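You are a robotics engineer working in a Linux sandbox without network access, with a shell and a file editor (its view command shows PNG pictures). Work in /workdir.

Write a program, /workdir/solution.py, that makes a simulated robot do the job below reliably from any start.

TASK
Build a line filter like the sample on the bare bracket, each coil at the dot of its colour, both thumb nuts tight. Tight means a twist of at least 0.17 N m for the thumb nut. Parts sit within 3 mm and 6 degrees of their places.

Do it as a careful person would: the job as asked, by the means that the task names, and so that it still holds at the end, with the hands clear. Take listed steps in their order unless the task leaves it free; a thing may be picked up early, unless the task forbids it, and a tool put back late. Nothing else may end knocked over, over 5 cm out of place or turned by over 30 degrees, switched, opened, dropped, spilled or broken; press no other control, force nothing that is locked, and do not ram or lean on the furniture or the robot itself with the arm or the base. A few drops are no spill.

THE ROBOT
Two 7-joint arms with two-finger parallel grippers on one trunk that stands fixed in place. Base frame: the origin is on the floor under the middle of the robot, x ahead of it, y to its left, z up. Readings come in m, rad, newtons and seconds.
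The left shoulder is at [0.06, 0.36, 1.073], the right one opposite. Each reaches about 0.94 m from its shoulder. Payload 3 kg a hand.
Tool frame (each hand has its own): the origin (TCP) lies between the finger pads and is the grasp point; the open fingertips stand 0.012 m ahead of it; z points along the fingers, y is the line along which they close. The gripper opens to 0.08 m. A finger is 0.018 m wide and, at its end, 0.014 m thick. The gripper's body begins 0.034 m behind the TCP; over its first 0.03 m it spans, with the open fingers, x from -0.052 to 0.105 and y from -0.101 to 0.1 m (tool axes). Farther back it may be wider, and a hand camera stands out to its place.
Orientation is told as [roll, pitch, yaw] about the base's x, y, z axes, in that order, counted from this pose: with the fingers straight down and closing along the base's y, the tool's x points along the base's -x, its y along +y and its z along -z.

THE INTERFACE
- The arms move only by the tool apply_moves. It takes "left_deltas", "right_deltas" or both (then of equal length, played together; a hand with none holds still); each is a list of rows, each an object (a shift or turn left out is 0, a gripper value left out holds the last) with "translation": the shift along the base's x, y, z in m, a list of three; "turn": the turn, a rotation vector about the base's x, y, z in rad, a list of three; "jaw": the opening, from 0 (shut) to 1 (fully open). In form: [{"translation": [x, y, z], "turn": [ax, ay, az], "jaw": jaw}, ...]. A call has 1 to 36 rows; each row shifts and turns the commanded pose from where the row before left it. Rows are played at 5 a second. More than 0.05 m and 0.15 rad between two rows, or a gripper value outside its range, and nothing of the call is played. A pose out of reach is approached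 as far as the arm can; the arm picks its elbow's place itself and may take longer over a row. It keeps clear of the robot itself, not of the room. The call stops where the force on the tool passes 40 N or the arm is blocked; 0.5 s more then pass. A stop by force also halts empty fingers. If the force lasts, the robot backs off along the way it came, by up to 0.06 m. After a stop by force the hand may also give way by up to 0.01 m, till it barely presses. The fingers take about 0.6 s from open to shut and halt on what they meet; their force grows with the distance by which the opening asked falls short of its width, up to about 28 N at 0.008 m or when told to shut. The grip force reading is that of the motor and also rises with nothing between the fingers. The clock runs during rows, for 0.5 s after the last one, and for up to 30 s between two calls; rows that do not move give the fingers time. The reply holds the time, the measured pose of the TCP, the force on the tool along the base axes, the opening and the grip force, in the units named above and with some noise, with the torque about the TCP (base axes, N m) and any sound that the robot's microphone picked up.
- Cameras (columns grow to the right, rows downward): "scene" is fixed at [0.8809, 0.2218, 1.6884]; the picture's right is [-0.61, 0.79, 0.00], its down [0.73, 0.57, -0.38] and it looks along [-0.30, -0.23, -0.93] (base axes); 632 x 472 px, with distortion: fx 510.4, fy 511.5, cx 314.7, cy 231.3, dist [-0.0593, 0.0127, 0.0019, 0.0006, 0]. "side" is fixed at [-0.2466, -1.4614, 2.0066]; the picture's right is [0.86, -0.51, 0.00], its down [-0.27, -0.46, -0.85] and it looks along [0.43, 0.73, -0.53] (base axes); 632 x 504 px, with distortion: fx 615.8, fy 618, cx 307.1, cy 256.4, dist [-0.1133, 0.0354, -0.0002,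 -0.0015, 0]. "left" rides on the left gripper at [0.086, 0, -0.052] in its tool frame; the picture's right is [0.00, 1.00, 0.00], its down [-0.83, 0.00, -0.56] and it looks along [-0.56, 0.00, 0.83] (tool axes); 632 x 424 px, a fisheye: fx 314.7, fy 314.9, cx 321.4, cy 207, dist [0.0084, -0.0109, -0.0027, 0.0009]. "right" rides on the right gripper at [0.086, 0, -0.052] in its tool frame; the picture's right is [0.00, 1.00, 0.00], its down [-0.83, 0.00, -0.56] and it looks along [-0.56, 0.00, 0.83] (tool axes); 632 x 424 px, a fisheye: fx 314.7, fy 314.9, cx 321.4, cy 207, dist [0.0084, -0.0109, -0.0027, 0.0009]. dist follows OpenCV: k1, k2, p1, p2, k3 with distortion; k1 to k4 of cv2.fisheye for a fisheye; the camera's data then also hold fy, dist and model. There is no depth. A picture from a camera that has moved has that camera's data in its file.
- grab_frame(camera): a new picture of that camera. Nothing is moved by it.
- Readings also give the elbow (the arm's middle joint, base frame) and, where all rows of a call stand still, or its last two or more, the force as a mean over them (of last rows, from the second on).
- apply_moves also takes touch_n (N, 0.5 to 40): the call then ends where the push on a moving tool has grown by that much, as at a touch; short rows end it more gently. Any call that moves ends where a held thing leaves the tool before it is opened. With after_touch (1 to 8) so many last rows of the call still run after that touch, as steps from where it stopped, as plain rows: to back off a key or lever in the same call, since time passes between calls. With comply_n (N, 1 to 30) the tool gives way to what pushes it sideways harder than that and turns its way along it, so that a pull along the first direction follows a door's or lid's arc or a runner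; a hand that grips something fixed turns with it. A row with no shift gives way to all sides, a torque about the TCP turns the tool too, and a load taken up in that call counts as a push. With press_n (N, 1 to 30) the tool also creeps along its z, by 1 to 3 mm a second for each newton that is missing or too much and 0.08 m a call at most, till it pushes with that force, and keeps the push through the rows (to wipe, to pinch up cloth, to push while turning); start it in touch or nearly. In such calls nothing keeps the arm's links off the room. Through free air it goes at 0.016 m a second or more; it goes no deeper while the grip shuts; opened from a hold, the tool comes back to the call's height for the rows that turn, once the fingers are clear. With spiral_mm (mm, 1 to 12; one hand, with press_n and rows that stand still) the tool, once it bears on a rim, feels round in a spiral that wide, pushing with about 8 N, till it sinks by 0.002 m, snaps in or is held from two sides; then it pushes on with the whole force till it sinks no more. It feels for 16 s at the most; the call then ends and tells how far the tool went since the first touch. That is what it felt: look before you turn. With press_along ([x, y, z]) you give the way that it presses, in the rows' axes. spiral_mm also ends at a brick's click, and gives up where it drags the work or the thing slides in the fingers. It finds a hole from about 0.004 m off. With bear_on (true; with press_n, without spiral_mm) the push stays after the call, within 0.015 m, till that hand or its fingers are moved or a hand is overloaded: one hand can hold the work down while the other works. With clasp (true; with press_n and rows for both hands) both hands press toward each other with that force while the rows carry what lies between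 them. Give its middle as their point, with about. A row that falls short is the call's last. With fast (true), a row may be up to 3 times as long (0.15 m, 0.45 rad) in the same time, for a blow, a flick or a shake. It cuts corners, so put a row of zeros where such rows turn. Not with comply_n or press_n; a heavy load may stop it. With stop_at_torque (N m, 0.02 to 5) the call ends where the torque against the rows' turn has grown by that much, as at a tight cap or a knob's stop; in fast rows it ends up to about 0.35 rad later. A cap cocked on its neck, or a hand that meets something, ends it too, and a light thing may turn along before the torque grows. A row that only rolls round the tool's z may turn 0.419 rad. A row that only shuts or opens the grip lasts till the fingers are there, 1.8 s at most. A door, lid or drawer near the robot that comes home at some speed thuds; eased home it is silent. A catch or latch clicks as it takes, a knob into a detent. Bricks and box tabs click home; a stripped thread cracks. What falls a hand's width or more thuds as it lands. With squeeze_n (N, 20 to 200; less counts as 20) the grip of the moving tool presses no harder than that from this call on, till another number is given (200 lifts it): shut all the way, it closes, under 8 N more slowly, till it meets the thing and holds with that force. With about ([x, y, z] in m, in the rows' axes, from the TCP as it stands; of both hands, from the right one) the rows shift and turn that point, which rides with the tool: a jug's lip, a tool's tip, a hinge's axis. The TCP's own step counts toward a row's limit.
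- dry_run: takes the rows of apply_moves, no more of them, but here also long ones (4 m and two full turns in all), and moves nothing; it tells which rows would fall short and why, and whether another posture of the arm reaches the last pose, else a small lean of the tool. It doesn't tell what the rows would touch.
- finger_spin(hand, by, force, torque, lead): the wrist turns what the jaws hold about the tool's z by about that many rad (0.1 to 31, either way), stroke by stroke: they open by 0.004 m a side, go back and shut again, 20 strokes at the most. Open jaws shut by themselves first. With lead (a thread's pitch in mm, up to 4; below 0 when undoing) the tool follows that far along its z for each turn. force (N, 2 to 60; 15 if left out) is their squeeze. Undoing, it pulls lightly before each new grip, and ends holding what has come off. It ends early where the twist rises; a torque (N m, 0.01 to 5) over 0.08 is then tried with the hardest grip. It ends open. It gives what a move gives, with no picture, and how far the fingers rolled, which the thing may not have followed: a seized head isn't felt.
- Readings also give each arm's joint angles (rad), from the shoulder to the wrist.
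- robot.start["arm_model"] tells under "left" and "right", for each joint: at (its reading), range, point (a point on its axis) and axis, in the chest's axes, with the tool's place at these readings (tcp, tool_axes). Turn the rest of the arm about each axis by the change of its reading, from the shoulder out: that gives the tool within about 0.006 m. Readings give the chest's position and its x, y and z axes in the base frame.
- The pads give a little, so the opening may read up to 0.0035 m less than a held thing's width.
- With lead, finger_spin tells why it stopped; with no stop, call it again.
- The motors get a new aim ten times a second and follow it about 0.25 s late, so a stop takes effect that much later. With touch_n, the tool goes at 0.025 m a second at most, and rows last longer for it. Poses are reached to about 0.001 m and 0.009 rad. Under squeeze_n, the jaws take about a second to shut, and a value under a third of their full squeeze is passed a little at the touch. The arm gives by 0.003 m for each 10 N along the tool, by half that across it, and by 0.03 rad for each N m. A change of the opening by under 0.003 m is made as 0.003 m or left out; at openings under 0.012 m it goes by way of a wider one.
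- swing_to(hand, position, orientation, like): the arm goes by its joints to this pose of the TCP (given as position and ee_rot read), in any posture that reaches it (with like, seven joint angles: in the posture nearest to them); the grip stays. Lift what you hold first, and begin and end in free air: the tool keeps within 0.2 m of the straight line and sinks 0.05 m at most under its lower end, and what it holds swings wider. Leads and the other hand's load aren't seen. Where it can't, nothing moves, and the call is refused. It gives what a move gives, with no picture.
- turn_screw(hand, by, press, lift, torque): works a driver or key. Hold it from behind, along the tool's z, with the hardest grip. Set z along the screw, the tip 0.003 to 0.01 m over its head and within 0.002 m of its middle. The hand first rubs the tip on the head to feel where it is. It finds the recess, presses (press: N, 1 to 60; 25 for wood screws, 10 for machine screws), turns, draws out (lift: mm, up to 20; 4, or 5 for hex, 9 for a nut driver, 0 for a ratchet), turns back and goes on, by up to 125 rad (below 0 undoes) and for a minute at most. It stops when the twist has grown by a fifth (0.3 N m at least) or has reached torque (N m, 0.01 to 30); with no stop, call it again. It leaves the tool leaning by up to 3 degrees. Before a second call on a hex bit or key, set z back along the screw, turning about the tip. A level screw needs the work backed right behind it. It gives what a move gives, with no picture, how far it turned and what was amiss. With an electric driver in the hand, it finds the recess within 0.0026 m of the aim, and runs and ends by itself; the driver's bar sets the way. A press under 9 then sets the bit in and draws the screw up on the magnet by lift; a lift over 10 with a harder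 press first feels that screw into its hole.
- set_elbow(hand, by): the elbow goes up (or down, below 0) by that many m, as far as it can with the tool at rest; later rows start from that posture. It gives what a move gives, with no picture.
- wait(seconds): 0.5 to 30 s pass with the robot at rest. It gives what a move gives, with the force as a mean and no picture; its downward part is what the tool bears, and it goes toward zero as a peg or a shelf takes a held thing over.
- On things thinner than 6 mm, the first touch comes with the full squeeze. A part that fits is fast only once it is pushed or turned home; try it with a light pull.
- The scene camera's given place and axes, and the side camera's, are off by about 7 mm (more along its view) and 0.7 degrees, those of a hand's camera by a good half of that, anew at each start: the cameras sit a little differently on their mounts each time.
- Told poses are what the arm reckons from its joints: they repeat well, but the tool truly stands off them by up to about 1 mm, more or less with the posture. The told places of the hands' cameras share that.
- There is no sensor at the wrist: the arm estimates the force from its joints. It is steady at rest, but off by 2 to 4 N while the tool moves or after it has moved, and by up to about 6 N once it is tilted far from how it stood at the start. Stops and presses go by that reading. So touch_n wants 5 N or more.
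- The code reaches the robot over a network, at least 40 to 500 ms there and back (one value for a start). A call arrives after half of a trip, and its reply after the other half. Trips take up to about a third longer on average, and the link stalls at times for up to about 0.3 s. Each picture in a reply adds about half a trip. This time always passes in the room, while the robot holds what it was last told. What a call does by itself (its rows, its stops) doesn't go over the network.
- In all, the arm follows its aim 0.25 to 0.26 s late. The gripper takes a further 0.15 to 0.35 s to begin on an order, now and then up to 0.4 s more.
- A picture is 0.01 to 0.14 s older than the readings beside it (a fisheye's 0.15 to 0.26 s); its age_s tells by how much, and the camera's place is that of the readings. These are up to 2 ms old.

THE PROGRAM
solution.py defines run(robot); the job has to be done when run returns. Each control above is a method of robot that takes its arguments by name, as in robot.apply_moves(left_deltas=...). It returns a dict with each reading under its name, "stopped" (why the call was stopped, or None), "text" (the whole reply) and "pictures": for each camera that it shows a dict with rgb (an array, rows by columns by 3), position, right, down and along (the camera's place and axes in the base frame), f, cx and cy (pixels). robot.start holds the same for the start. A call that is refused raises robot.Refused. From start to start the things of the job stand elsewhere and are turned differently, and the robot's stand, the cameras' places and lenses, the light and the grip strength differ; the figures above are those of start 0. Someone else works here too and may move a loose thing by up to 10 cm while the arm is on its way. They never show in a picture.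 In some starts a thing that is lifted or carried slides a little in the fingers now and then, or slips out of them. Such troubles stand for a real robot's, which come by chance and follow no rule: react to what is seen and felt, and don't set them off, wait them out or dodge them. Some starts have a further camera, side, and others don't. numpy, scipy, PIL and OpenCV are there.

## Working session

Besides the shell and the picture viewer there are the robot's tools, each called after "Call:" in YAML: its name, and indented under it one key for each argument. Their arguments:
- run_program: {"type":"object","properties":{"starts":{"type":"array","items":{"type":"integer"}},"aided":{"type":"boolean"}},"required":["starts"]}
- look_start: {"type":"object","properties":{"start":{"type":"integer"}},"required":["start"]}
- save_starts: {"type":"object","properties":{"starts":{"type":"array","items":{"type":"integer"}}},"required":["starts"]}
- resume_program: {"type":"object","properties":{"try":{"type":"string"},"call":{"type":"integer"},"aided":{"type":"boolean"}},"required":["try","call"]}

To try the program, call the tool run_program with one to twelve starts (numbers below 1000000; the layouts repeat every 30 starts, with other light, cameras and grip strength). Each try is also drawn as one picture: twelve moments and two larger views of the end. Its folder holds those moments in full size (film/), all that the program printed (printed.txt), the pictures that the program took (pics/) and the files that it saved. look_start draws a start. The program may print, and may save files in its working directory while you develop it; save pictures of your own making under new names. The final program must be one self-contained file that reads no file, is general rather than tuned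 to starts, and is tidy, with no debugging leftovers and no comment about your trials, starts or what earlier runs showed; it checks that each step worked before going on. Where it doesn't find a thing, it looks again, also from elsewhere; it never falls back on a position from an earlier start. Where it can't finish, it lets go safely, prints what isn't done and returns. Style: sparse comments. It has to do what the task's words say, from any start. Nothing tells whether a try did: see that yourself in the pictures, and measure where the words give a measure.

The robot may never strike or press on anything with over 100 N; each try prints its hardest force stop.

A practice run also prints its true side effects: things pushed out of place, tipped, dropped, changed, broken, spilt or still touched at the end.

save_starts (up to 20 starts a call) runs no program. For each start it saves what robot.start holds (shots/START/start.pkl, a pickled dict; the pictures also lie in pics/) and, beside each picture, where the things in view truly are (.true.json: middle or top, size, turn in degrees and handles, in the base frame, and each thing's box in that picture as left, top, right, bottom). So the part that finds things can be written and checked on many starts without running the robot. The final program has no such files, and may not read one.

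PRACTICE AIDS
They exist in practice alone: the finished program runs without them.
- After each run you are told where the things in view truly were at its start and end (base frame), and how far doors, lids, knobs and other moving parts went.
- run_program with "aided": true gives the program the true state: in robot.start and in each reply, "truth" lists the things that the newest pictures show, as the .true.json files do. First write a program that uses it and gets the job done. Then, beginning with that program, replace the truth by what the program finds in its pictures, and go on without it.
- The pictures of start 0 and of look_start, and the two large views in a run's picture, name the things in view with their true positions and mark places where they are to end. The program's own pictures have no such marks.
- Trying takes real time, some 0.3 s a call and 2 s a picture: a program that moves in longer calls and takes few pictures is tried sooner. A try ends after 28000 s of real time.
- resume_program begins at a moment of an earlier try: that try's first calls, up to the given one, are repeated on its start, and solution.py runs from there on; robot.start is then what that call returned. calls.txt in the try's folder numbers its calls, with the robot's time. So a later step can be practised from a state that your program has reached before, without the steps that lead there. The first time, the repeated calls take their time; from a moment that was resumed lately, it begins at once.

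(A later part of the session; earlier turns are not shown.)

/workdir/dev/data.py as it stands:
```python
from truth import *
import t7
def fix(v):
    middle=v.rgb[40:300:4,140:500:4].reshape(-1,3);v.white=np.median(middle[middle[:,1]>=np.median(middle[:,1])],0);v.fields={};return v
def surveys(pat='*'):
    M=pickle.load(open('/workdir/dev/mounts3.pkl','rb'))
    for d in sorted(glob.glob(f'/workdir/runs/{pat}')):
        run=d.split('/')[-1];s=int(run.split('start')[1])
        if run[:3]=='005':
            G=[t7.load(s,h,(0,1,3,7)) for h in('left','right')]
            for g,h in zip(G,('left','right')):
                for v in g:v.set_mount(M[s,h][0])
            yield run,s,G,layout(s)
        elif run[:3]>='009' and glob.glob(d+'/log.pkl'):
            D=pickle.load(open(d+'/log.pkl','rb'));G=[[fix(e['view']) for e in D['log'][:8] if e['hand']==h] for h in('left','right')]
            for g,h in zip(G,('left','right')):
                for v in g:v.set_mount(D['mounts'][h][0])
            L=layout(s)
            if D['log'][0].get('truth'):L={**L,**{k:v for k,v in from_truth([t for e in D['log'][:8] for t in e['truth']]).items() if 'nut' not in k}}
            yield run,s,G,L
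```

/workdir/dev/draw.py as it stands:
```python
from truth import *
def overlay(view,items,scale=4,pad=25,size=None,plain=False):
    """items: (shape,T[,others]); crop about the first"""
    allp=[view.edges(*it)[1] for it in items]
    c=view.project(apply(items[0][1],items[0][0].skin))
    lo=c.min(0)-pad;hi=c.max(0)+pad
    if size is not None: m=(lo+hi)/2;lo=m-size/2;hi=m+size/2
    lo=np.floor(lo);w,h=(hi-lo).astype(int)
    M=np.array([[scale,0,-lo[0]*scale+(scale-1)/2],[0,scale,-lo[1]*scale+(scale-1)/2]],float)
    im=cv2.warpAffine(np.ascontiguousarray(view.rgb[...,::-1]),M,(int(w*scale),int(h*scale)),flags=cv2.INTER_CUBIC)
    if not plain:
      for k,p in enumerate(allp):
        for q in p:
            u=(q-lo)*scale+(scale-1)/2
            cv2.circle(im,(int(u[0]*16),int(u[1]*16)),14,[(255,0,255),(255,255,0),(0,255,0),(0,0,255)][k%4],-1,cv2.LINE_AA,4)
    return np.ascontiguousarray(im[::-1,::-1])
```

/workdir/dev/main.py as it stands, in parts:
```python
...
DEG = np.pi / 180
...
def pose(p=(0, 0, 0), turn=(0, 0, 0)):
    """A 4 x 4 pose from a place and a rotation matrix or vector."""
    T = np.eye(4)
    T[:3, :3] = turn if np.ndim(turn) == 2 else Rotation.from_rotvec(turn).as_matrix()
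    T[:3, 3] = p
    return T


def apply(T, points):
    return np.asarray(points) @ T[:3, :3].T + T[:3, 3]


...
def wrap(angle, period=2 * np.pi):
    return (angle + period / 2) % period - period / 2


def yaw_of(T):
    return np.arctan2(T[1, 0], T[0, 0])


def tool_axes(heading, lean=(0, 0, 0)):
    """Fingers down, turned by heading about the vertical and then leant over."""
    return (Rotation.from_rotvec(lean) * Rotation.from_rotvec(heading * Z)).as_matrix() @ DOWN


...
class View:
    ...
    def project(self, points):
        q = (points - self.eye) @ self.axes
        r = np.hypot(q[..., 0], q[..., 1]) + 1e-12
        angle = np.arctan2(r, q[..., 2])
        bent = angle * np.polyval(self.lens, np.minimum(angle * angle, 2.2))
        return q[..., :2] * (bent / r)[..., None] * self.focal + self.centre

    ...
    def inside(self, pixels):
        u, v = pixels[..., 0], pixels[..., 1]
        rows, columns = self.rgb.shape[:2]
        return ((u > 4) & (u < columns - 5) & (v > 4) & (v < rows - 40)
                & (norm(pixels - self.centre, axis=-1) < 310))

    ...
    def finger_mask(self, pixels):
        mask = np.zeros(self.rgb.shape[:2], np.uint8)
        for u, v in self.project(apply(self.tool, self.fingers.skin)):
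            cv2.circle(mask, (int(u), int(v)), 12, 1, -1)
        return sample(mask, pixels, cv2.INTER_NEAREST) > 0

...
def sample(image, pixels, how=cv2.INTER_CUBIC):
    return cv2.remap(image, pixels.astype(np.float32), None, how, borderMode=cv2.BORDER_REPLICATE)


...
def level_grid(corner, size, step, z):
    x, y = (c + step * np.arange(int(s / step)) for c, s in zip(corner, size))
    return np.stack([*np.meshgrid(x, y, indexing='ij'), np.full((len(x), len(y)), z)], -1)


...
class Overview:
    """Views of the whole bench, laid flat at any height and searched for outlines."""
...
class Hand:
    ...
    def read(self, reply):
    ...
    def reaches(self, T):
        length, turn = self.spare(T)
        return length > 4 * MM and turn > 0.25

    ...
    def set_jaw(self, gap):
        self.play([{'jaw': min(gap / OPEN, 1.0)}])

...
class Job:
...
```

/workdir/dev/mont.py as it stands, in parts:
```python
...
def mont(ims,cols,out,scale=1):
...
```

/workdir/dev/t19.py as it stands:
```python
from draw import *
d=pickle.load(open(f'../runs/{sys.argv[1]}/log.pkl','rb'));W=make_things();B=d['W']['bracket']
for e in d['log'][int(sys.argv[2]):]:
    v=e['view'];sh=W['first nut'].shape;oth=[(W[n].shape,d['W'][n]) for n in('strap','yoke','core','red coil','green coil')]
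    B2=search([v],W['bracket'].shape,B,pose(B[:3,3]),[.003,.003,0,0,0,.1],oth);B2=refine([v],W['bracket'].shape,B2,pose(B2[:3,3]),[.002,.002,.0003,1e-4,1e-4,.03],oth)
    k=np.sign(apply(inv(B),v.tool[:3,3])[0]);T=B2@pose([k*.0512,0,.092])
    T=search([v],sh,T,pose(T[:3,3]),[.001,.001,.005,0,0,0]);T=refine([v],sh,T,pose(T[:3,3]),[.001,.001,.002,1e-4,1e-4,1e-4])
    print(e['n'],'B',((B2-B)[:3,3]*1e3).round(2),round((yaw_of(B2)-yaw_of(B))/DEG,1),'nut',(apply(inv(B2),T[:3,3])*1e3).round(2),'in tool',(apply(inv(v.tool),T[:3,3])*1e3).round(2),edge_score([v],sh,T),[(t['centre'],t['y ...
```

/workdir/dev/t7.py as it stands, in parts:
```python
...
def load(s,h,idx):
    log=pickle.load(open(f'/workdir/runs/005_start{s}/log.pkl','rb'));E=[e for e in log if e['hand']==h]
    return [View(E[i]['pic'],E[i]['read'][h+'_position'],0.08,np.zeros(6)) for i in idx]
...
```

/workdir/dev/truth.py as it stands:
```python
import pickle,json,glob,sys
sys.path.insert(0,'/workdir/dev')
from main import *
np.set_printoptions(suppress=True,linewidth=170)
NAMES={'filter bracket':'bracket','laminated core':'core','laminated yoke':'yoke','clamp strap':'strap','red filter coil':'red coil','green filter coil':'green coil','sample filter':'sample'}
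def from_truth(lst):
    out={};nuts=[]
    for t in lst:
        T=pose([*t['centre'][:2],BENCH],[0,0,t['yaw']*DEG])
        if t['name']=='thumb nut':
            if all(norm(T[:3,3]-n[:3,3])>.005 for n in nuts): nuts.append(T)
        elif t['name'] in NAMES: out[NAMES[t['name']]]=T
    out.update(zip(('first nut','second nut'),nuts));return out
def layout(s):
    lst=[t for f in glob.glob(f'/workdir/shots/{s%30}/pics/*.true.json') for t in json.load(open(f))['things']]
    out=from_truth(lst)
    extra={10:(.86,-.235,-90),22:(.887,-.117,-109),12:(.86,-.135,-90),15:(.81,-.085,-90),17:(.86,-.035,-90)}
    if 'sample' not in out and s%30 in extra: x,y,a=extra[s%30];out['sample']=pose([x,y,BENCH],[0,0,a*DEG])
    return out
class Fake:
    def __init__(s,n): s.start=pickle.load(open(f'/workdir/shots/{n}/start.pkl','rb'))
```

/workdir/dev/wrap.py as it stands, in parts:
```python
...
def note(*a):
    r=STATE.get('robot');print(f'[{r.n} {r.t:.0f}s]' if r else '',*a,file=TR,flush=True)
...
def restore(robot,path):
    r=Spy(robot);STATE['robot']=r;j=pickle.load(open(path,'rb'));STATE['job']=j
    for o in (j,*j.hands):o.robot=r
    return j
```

Call:
resume_program:
  try: "011_start18"
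  call: 158
  aided: true

```text
start 18: the program ran to its end; ended at 778 s after 82 calls; force stops 0; side effects: none; picture: runs/015_start18/film.png
truly, at the start (base frame, m): filter bracket middle [0.614, 0.089, 0.81], turned -82.0 degrees; laminated core middle [0.642, 0.237, 0.788], turned -11.0 degrees; laminated yoke middle [0.759, -0.063, 0.767], turned -68.0 degrees; clamp strap middle [0.742, 0.035, 0.764], turned 142.0 degrees; red filter coil middle [0.619, -0.093, 0.78], turned 120.0 degrees; green filter coil middle [0.754, 0.139, 0.78], turned -1.0 degrees; thumb nut middle [0.641, -0.179, 0.766], turned 37.0 degrees; thumb nut middle [0.567, -0.212, 0.766], turned -59.0 degrees; sample filter middle [0.747, -0.21, 0.827], turned -94.0 degrees; copper coil middle [0.852, 0.14, 0.778], turned -125.0 degrees; choke core middle [0.856, 0.153, 0.778], turned -125.0 degrees; copper coil middle [0.866, 0.161, 0.778], turned -125.0 degrees; steel yoke middle [0.881, 0.135, 0.778], turned -125.0 degrees; copper coil middle [0.865, 0.071, 0.778], turned -70.0 degrees; choke core middle [0.865, 0.058, 0.778], turned -70.0 degrees; copper coil middle [0.873, 0.048, 0.778], turned -70.0 degrees
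truly, at the end (base frame, m): filter bracket middle [0.613, 0.089, 0.81], turned -82.0 degrees; laminated core middle [0.613, 0.088, 0.804], turned -82.0 degrees; laminated yoke middle [0.613, 0.089, 0.839], turned 98.0 degrees; clamp strap middle [0.613, 0.088, 0.845], turned 98.0 degrees; red filter coil middle [0.61, 0.112, 0.81], turned 98.0 degrees; green filter coil middle [0.617, 0.065, 0.81], turned -82.0 degrees; thumb nut middle [0.606, 0.139, 0.856], turned -122.0 degrees; thumb nut middle [0.62, 0.038, 0.856], turned -114.0 degrees; sample filter middle [0.747, -0.21, 0.827], turned -94.0 degrees; choke core middle [0.865, 0.058, 0.778], turned -70.0 degrees; copper coil middle [0.865, 0.071, 0.778], turned -70.0 degrees; copper coil middle [0.873, 0.048, 0.778], turned -70.0 degrees; copper coil middle [0.852, 0.14, 0.778], turned -125.0 degrees; choke core middle [0.856, 0.153, 0.778], turned -125.0 degrees; steel yoke middle [0.894, 0.069, 0.778], turned -70.0 degrees; hard disk middle [0.9, -0.055, 0.773], turned -84.0 degrees
```

```bash
cd /workdir/dev && cat ../runs/015_start18/trace.txt | cut -c1-500 | grep -v '^left_\|^chest\|joint\|elbow\|_ft_force\|gripper_force\|finger_gap'; python3 t19.py 015_start18 2 2>&1 | cut -c1-200; cat ../runs/015_start18/printed.txt; ls ../runs/015_start18
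```

```text
[0 0s] PICK first nut right cost 0.0 at [-0. -0. 14.] w 0.024 lean 0
[4 330s]   #0 refit first nut True [-0.26  0.66  0.04][ 0. -0.  0.] [ 0.86 79.  ] 
[8 338s]   gap 0.0215
[11 348s]   #1 load [-0.18 -0.13 -0.46] [-0.   0.7 -0. ] [ 0.74 52.  ]
[11 348s]   #1 refit bracket True [-0.49  0.19 -0.  ][-0.   0.   0.1] [  0.68 239.  ] 
[11 348s] held [ 1.04922838 -0.12638286 12.79601109]
[17 359s]     feel_in free [ 0.04 -0.1   5.81] [-0.1 -0.   0. ] [-0.6  0.2 -0.7]
[18 361s]     run stop [ 0.04 -0.07  5.81] [ 0.1  0.  -0. ] [-0.8 -0.7  1.3]
[27 437s] time_s: 436.6
right_position: [0.6068, 0.14, 0.8649]
right_ee_rot: [-0.011, 0.002, -0.998]
right_mean force: [0.37, -0.53, -0.26]
right_moment: [0.07, -0.03, 0.03]
fingers rolled: 20.246
strokes: 7 None
[30 500s] time_s: 500.5
right_position: [0.6063, 0.14, 0.8625]
right_ee_rot: [0.0, 0.004, -1.189]
right_mean force: [-0.13, 0.89, -0.54]
right_moment: [0.01, -0.11, 0.08]
fingers rolled: 15.882
strokes: 6 None
[33 528s] STOP finger_spin the twist at the wrist rose to the torque asked for
[33 528s] time_s: 527.8
right_position: [0.6061, 0.14, 0.8627]
right_ee_rot: [0.005, 0.007, 0.552]
right_mean force: [-1.19, -0.66, -0.35]
right_moment: [0.22, -0.08, 0.0]
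fingers rolled: 2.286
strokes: 3
stopped: the twist at the wrist rose to the torque asked for the twist at the wrist rose to the torque asked for
[39 535s]   #8 refit bracket True [-0.17 -0.02 -0.2 ][0. 0. 0.] [  0.74 241.  ] 
[39 535s] PICK second nut left cost 0.0 at [ 0.  0. 14.] w 0.024 lean 0
[43 550s]   #9 refit second nut True [-0.44 -0.04  0.04][ 0. -0. -0.] [ 0.84 79.  ] 
[47 558s]   gap 0.023
[50 563s]   #10 load [ 0.1   0.09 -0.44] [ 0.2 -0.2  0. ] [ 0.75 58.  ]
[50 563s]   #10 refit bracket True [-0.48 -0.63  0.22][-0.   0.   0.1] [  0.66 235.  ] 
[50 563s] held [ 1.47341938  0.09132994 12.82975891]
[56 574s]     feel_in stop [-0.11 -0.57  5.79] [ 0.1 -0.4 -0.3] [-0.9 -1.6 -5.2]
[57 576s]     run stop [-0.11 -0.57  5.79] [ 0.1 -0.4 -0.3] [-1.  -0.5 -3.9]
[70 655s] time_s: 655.0
right_position: [0.4207, -0.5, 1.0002]
right_ee_rot: [-0.002, -0.002, 0.007]
right_mean force: [0.37, 0.13, 1.0]
right_moment: [0.09, -0.08, -0.06]
fingers rolled: 17.104
strokes: 6 None
[73 720s] time_s: 720.3
right_position: [0.4207, -0.5, 1.0002]
right_ee_rot: [-0.002, -0.002, 0.007]
right_mean force: [0.42, -1.2, -0.21]
right_moment: [0.2, -0.02, 0.03]
fingers rolled: 15.708
strokes: 6 None
[76 770s] STOP finger_spin the twist at the wrist rose to the torque asked for
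[76 770s] time_s: 769.6
right_position: [0.4207, -0.5, 1.0002]
right_ee_rot: [-0.002, -0.002, 0.007]
right_mean force: [-0.02, -0.32, 0.99]
right_moment: [0.01, -0.02, -0.03]
fingers rolled: 5.69
strokes: 5
stopped: the twist at the wrist rose to the torque asked for the twist at the wrist rose to the torque asked for
[82 777s]   #17 refit bracket True [ 0.84 -0.76  0.24][ 0.   0.  -0.8] [  0.61 219.  ] 
20 B [1.31 0.27 0.21] 0.6 nut [-50.96  -0.56  93.84] in tool [ 0.35 -0.03 13.31] (0.7045714777317686, 54) [([0.607, 0.14, 0.86], -90.0)]
23 B [1.32 0.23 0.2 ] 0.7 nut [-51.04  -0.21  94.05] in tool [ 0.7   0.01 13.11] (0.7739741052142688, 79) [([0.607, 0.14, 0.86], -90.0)]
26 B [ 0.26  0.09 -0.07] 0.4 nut [-51.33   0.86  94.37] in tool [ 0.06 -0.22 14.26] (0.7763863349620836, 79) [([0.607, 0.14, 0.86], -90.0)]
29 B [1.42 0.04 0.09] 0.4 nut [-51.67  -0.24  91.8 ] in tool [ 0.16 -0.02 12.97] (0.8439442840030351, 79) [([0.607, 0.14, 0.858], -169.0)]
32 B [ 1.05 -0.69  0.04] 0.5 nut [-52.04  -0.04  89.31] in tool [-0.33 -0.04 13.12] (0.857438388675309, 79) [([0.606, 0.14, 0.856], 0.0)]
35 B [ 1.06  0.74 -0.21] 0.8 nut [-50.94  -0.22  89.6 ] in tool [-0.04 -0.06 13.28] (0.8115732764713829, 79) [([0.606, 0.14, 0.856], -122.0)]
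39 B [ 1.48  0.64 -0.4 ] 0.9 nut [-51.04  -0.02  89.12] in tool [ 29.25 -40.58  37.23] (0.8143874752450704, 78) [([0.606, 0.14, 0.856], -122.0)]
43 B [0. 0. 0.] 0.0 nut [51.2  0.  92. ] in tool [ 175.92 -186.08  -27.53] (0.0, 0) []
50 B [ 0.62  0.93 -0.13] 0.8 nut [52.38 -0.48 89.33] in tool [ 31.07 -39.03  33.79] (0.10557253364357355, 78) []
59 B [0.49 0.49 0.02] 0.5 nut [51.2  -0.61 93.76] in tool [ 0.62 -0.02 13.6 ] (0.7636211184812789, 58) [([0.621, 0.039, 0.86], -82.0)]
62 B [0.39 0.54 0.01] 0.5 nut [51.32  0.6  94.52] in tool [ 1.85  0.06 12.86] (0.8001049596931276, 79) [([0.621, 0.039, 0.86], -82.0)]
69 B [ 0.78  0.77 -0.17] 0.6 nut [51.24  0.01 94.16] in tool [ 0.37 -0.61 15.28] (0.812327784068078, 79) [([0.621, 0.039, 0.86], -82.0)]
72 B [ 0.21  1.63 -0.04] 0.3 nut [52.32  0.06 91.89] in tool [-0.36  0.   16.31] (0.7882844260037725, 79) [([0.621, 0.039, 0.858], 19.0)]
75 B [-0.23  1.51  0.03] -0.1 nut [52.55  0.07 90.1 ] in tool [-0.85  0.03 17.42] (0.7642216990603411, 79) [([0.62, 0.038, 0.856], -158.0)]
78 B [0.24 0.22 0.03] 0.0 nut [51.22 -0.18 89.14] in tool [-0.79 -0.19 18.4 ] (0.8322239810425575, 79) [([0.62, 0.038, 0.856], -114.0)]
82 B [ 0.   -0.01  0.04] 0.0 nut [50.72 -0.31 88.73] in tool [ 29.36 -40.8   36.78] (0.8516729632006672, 79) [([0.62, 0.038, 0.856], -114.0)]
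calls.txt
film
film.png
log.pkl
pics
printed.txt
solution.py
trace.txt
```

```bash
cd /workdir && cat > solution.py <<'E'
import sys; sys.path.insert(0,'/workdir/dev')
from wrap import *
def run(robot):
    j=restore(robot,'/workdir/runs/011_start18/job_strap.pkl');robot=j.robot
    hand=j.hands[1];hand.aim=None;hand.read(robot.start)
    def st(tag):
        r=robot.wait(seconds=1);t=robot.grab_frame(camera='right')['truth']
        note(tag,r['right_ee_rot'][2],r['right_moment'],r['right_finger_gap'],r['right_gripper_force'],[(x['name'][-4:],x['yaw'],x['centre']) for x in t if x['name']=='filter bracket' or x['name']=='thumb nut' and x['centre'][2]>.8 and x['centre'][1]>0],[l for l in r['text'].split('\n') if 'sound' in l or 'hear' in l])
    st('open');hand.set_jaw(0);st('shut')
    for k in range(12):
        r=robot.apply_moves(right_deltas=[{'turn':[0,0,-.02]}]*2);st(f'step{k} {r["stopped"]}'+str([l for l in r['text'].split('\n') if not l.startswith(('left','right','chest','time'))]))
    hand.set_jaw(.034);st('open')
    for tq in(.5,1.0):
        r=robot.finger_spin(hand='right',by=3,lead=.8,torque=tq);note([l for l in r['text'].split('\n') if not l.startswith(('left','right','chest','time'))]);st(tq)
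E
```

```text
(no output)
```

Call:
resume_program:
  try: "015_start18"
  call: 191
  aided: true

```text
start 18: the program ran to its end; ended at 648 s after 50 calls; force stops 0; side effects: none; picture: runs/016_start18/film.png
truly, at the start (base frame, m): filter bracket middle [0.614, 0.089, 0.81], turned -82.0 degrees; laminated core middle [0.642, 0.237, 0.788], turned -11.0 degrees; laminated yoke middle [0.759, -0.063, 0.767], turned -68.0 degrees; clamp strap middle [0.742, 0.035, 0.764], turned 142.0 degrees; red filter coil middle [0.619, -0.093, 0.78], turned 120.0 degrees; green filter coil middle [0.754, 0.139, 0.78], turned -1.0 degrees; thumb nut middle [0.641, -0.179, 0.766], turned 37.0 degrees; thumb nut middle [0.567, -0.212, 0.766], turned -59.0 degrees; sample filter middle [0.747, -0.21, 0.827], turned -94.0 degrees; copper coil middle [0.852, 0.14, 0.778], turned -125.0 degrees; choke core middle [0.856, 0.153, 0.778], turned -125.0 degrees; copper coil middle [0.866, 0.161, 0.778], turned -125.0 degrees; steel yoke middle [0.881, 0.135, 0.778], turned -125.0 degrees; copper coil middle [0.865, 0.071, 0.778], turned -70.0 degrees; choke core middle [0.865, 0.058, 0.778], turned -70.0 degrees; copper coil middle [0.873, 0.048, 0.778], turned -70.0 degrees
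truly, at the end (base frame, m): filter bracket middle [0.614, 0.09, 0.81], turned -83.0 degrees; laminated core middle [0.614, 0.09, 0.804], turned -82.0 degrees; laminated yoke middle [0.615, 0.09, 0.839], turned 97.0 degrees; clamp strap middle [0.614, 0.089, 0.845], turned 97.0 degrees; red filter coil middle [0.611, 0.113, 0.81], turned 98.0 degrees; green filter coil middle [0.618, 0.066, 0.81], turned -82.0 degrees; thumb nut middle [0.608, 0.14, 0.856], turned -145.0 degrees; thumb nut middle [0.567, -0.212, 0.766], turned -59.0 degrees; copper coil middle [0.852, 0.14, 0.778], turned -125.0 degrees; choke core middle [0.856, 0.153, 0.778], turned -125.0 degrees; copper coil middle [0.866, 0.161, 0.778], turned -125.0 degrees; copper coil middle [0.865, 0.071, 0.778], turned -70.0 degrees; choke core middle [0.865, 0.058, 0.778], turned -70.0 degrees; steel yoke middle [0.881, 0.135, 0.778], turned -125.0 degrees; copper coil middle [0.873, 0.048, 0.778], turned -70.0 degrees; steel yoke middle [0.894, 0.069, 0.778], turned -70.0 degrees
```

```bash
cd /workdir && cat runs/016_start18/trace.txt
```

```text
[2 530s] open 0.552 [0.21, -0.08, 0.01] 0.0352 0.0 [('cket', -82.0, [0.614, 0.089, 0.81]), (' nut', -122.0, [0.606, 0.14, 0.856])] []
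[5 534s] shut 0.555 [0.22, -0.15, 0.21] 0.0217 38.3 [('cket', -82.0, [0.614, 0.089, 0.81]), (' nut', -122.0, [0.606, 0.14, 0.856])] []
[8 538s] step0 None[] 0.517 [-0.1, 0.01, 0.24] 0.0217 39.3 [('cket', -82.0, [0.614, 0.089, 0.81]), (' nut', -125.0, [0.606, 0.14, 0.856])] []
[11 542s] step1 None[] 0.482 [0.36, 0.09, 0.24] 0.0215 39.3 [('cket', -82.0, [0.614, 0.089, 0.81]), (' nut', -127.0, [0.606, 0.14, 0.856])] []
[14 546s] step2 None[] 0.442 [0.24, 0.02, 0.27] 0.0215 39.2 [('cket', -82.0, [0.614, 0.089, 0.81]), (' nut', -130.0, [0.606, 0.14, 0.856])] []
[17 550s] step3 None[] 0.403 [-0.21, -0.01, 0.29] 0.0215 39.2 [('cket', -82.0, [0.614, 0.089, 0.81]), (' nut', -132.0, [0.606, 0.14, 0.856])] []
[20 555s] step4 None[] 0.361 [-0.14, -0.18, 0.28] 0.0215 39.4 [('cket', -82.0, [0.614, 0.089, 0.81]), (' nut', -134.0, [0.607, 0.14, 0.856])] []
[23 559s] step5 None[] 0.322 [-0.07, -0.2, 0.25] 0.0215 38.3 [('cket', -82.0, [0.614, 0.089, 0.81]), (' nut', -136.0, [0.607, 0.14, 0.856])] []
[26 563s] step6 None[] 0.279 [0.39, -0.13, 0.3] 0.0217 38.8 [('cket', -82.0, [0.614, 0.089, 0.81]), (' nut', -139.0, [0.607, 0.14, 0.856])] []
[29 567s] step7 None[] 0.237 [0.0, -0.03, 0.23] 0.0217 38.4 [('cket', -82.0, [0.614, 0.089, 0.81]), (' nut', -140.0, [0.607, 0.14, 0.856])] []
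[32 571s] step8 None[] 0.201 [0.06, -0.19, 0.24] 0.022 39.1 [('cket', -82.0, [0.614, 0.089, 0.81]), (' nut', -141.0, [0.607, 0.14, 0.856])] []
[35 575s] step9 None[] 0.155 [0.11, -0.16, 0.34] 0.022 39.4 [('cket', -82.0, [0.614, 0.089, 0.81]), (' nut', -142.0, [0.607, 0.14, 0.856])] []
[38 579s] step10 None[] 0.121 [-0.28, -0.03, 0.27] 0.0222 39.3 [('cket', -82.0, [0.614, 0.089, 0.81]), (' nut', -143.0, [0.607, 0.14, 0.856])] []
[41 584s] step11 None[] 0.08 [-0.1, 0.05, 0.15] 0.0225 39.3 [('cket', -82.0, [0.614, 0.089, 0.81]), (' nut', -144.0, [0.607, 0.14, 0.856])] []
[44 588s] open 0.07 [0.06, -0.13, 0.08] 0.0345 0.0 [('cket', -82.0, [0.614, 0.089, 0.81]), (' nut', -144.0, [0.607, 0.14, 0.856])] []
[45 616s] STOP finger_spin the twist at the wrist rose to the torque asked for
[45 616s] ['fingers rolled: 2.723', 'strokes: 3', 'stopped: the twist at the wrist rose to the torque asked for']
[47 618s] 0.5 -0.733 [-0.04, 0.05, 0.11] 0.0355 0.1 [('cket', -82.0, [0.614, 0.089, 0.81]), (' nut', -144.0, [0.607, 0.14, 0.856])] []
[48 645s] ['fingers rolled: 3.002', 'strokes: 3']
[50 647s] 1.0 -0.597 [-0.07, -0.13, 0.01] 0.036 0.0 [('cket', -83.0, [0.614, 0.09, 0.81]), (' nut', -145.0, [0.608, 0.14, 0.856])] []
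```

```bash
cd /workdir/dev && cat > t20.py <<'E'
from truth import *
j=Job(Fake(0))
for s in range(30):
    L=layout(s)
    for n in('core','red coil','green coil','yoke','strap','first nut','second nut','bracket'):
        T=L[n];d=[T[:2,3]-h.shoulder[:2] for h in j.hands];r=[norm(x) for x in d]
        if min(r)>0.78: print(s,n,T[:2,3].round(3),np.round(r,3),'axis-radial',[round(abs(wrap(yaw_of(T)-np.arctan2(x[1],x[0]),np.pi))/DEG) for x in d],'sample',apply(inv(L['sample']),T[:3,3])[:2].round(2))
h=j.hands[0]
for z in(.773,.80,.86):
  print(z,[(a,round(max(r for r in np.arange(.6,1,.002) if h.reaches(pose([.06+r,.36,z],tool_axes(0,[0,-a*DEG,0])))),3)) for a in range(0,61,10)])
E
python3 t20.py
```

```text
0 strap [0.793 0.064] [0.79  0.847] axis-radial [88, 36] sample [-0.21 -0.01]
4 core [0.804 0.094] [0.79  0.872] axis-radial [51, 78] sample [-0.25  0.  ]
4 yoke [ 0.78  -0.005] [0.807 0.803] axis-radial [44, 83] sample [-0.15 -0.01]
6 yoke [ 0.806 -0.003] [0.829 0.827] axis-radial [35, 87] sample [-0.17 -0.  ]
7 strap [0.807 0.054] [0.807 0.854] axis-radial [74, 55] sample [-0.24 -0.  ]
8 green coil [0.86  0.371] [0.8   1.084] axis-radial [61, 20] sample [-0.47 -0.  ]
8 strap [0.828 0.107] [0.808 0.899] axis-radial [61, 70] sample [-0.21 -0.04]
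10 green coil [0.834 0.199] [0.79  0.955] axis-radial [44, 4] sample [-0.43 -0.03]
10 second nut [ 0.879 -0.1  ] [0.939 0.859] axis-radial [34, 81] sample [-0.13  0.02]
10 bracket [0.773 0.008] [0.795 0.802] axis-radial [57, 70] sample [-0.24 -0.09]
11 first nut [0.794 0.057] [0.794 0.844] axis-radial [74, 54] sample [-0.11 -0.  ]
12 yoke [0.826 0.046] [0.828 0.867] axis-radial [79, 51] sample [-0.18 -0.03]
12 strap [0.837 0.166] [0.801 0.938] axis-radial [90, 42] sample [-0.3  -0.02]
13 core [0.884 0.12 ] [0.858 0.954] axis-radial [73, 61] sample [-0.16  0.02]
13 strap [0.865 0.233] [0.815 1.   ] axis-radial [66, 69] sample [-0.27  0.01]
16 core [ 0.798 -0.013] [0.827 0.815] axis-radial [80, 48] sample [-0.15  0.  ]
16 strap [0.813 0.128] [0.788 0.897] axis-radial [62, 68] sample [-0.29  0.03]
17 strap [0.864 0.187] [0.822 0.972] axis-radial [87, 41] sample [-0.22  0.  ]
19 yoke [ 0.796 -0.052] [0.843 0.798] axis-radial [16, 36] sample [-0.15 -0.  ]
19 strap [0.796 0.052] [0.798 0.843] axis-radial [53, 1] sample [-0.25 -0.  ]
20 strap [ 0.791 -0.011] [0.82 0.81] axis-radial [86, 41] sample [-0.2  -0.01]
21 core [ 0.799 -0.022] [0.832 0.813] axis-radial [88, 40] sample [-0.16 -0.01]
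22 strap [0.884 0.028] [0.888 0.911] axis-radial [29, 18] sample [-0.14 -0.05]
23 strap [0.833 0.066] [0.827 0.883] axis-radial [70, 60] sample [-0.23 -0.  ]
23 second nut [ 0.779 -0.041] [0.823 0.787] axis-radial [2, 51] sample [-0.12 -0.05]
24 green coil [0.822 0.091] [0.808 0.885] axis-radial [58, 72] sample [-0.28  0.01]
24 yoke [0.787 0.01 ] [0.807 0.816] axis-radial [15, 68] sample [-0.19 -0.02]
25 yoke [0.829 0.187] [0.788 0.944] axis-radial [84, 36] sample [-0.35 -0.06]
25 strap [0.856 0.062] [0.85  0.901] axis-radial [63, 68] sample [-0.22 -0.02]
27 yoke [ 0.84  -0.006] [0.861 0.857] axis-radial [65, 66] sample [-0.13  0.03]
0.773 [(0, np.float64(0.796)), (10, np.float64(0.828)), (20, np.float64(0.854)), (30, np.float64(0.874)), (40, np.float64(0.886)), (50, np.float64(0.89)), (60, np.float64(0.884))]
0.8 [(0, np.float64(0.8)), (10, np.float64(0.832)), (20, np.float64(0.86)), (30, np.float64(0.88)), (40, np.float64(0.894)), (50, np.float64(0.898)), (60, np.float64(0.894))]
0.86 [(0, np.float64(0.802)), (10, np.float64(0.836)), (20, np.float64(0.866)), (30, np.float64(0.89)), (40, np.float64(0.906)), (50, np.float64(0.914)), (60, np.float64(0.912))]
```

```bash
cd /workdir/dev && cat > t21.py <<'E'
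from data import *;from mont import mont
def bare(O):
    step=1.25*MM
    grid=level_grid(O.CORNER,O.SIZE,step,BENCH);best=np.zeros(grid.shape[:2],np.float32);show=np.zeros((*best.shape,3));n=best*0+1e-3
    blur=lambda a,s:cv2.GaussianBlur(a,(0,0),s)
    for group in O.groups:
        maps=[]
        for v in group:
            px=v.project(grid);seen=v.inside(px)&~v.finger_mask(px)&(norm(grid-v.eye,axis=2)<0.5)
            rgb=sample(v.rgb.astype(np.float32),px,cv2.INTER_LINEAR);show+=rgb*seen[...,None];n+=seen
            g=np.log(rgb.mean(2)+20);hp=blur(g,0.9)-blur(g,4)
            maps.append((hp/np.sqrt(blur(hp*hp,3)+0.004**2),seen&(rgb[...,1]>.5*v.white[1])))
        for (a,sa),(b,sb) in itertools.combinations(maps,2):
            best=np.maximum(best,blur(np.float32(a*b*(sa&sb)),5))
    return best,np.uint8(show/n[...,None])
ims=[]
for k,(run,s,G,L) in enumerate(surveys('*')):
    if k not in eval(sys.argv[1]):continue
    b,show=bare(Overview(G));im=show[::-1,::-1,::-1].copy();b=b[::-1,::-1]
    im[b<.4]=im[b<.4]*[.6,.5,1];im[b<.55,0]//=2;cv2.putText(im,run,(3,15),0,.5,(255,255,0));ims.append(im)
mont(ims,2,'v.png',.85)
E
python3 t21.py '(0,2,4,7,10,13)'
```

```text
Traceback (most recent call last):
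  File "/workdir/dev/t21.py", line 17, in <module>
    for k,(run,s,G,L) in enumerate(surveys('*')):
                         ~~~~~~~~~^^^^^^^^^^^^^^
  File "/workdir/dev/data.py", line 19, in surveys
    if D['log'][0].get('truth'):L={**L,**{k:v for k,v in from_truth([t for e in D['log'][:8] for t in e['truth']]).items() if 'nut' not in k}}
       ~~~~~~~~^^^
IndexError: list index out of range
```

View /workdir/dev/v.png

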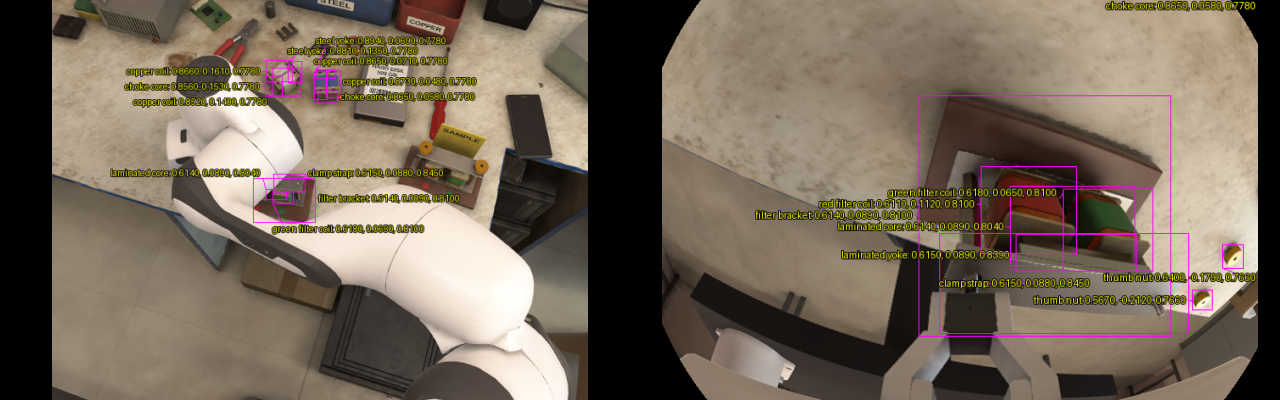

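```bash
cd /workdir/dev && python3 - <<'E'
s=open('data.py').read()
s=s.replace("D=pickle.load(open(d+'/log.pkl','rb'));G=","D=pickle.load(open(d+'/log.pkl','rb'))\n            if len(D['log'])<8 or not all(e['tag'].startswith('survey') for e in D['log'][:8]):continue\n            G=")
open('data.py','w').write(s)
E
python3 t21.py '(0,2,4,7,10,13)'
```

```text
(no output)
```

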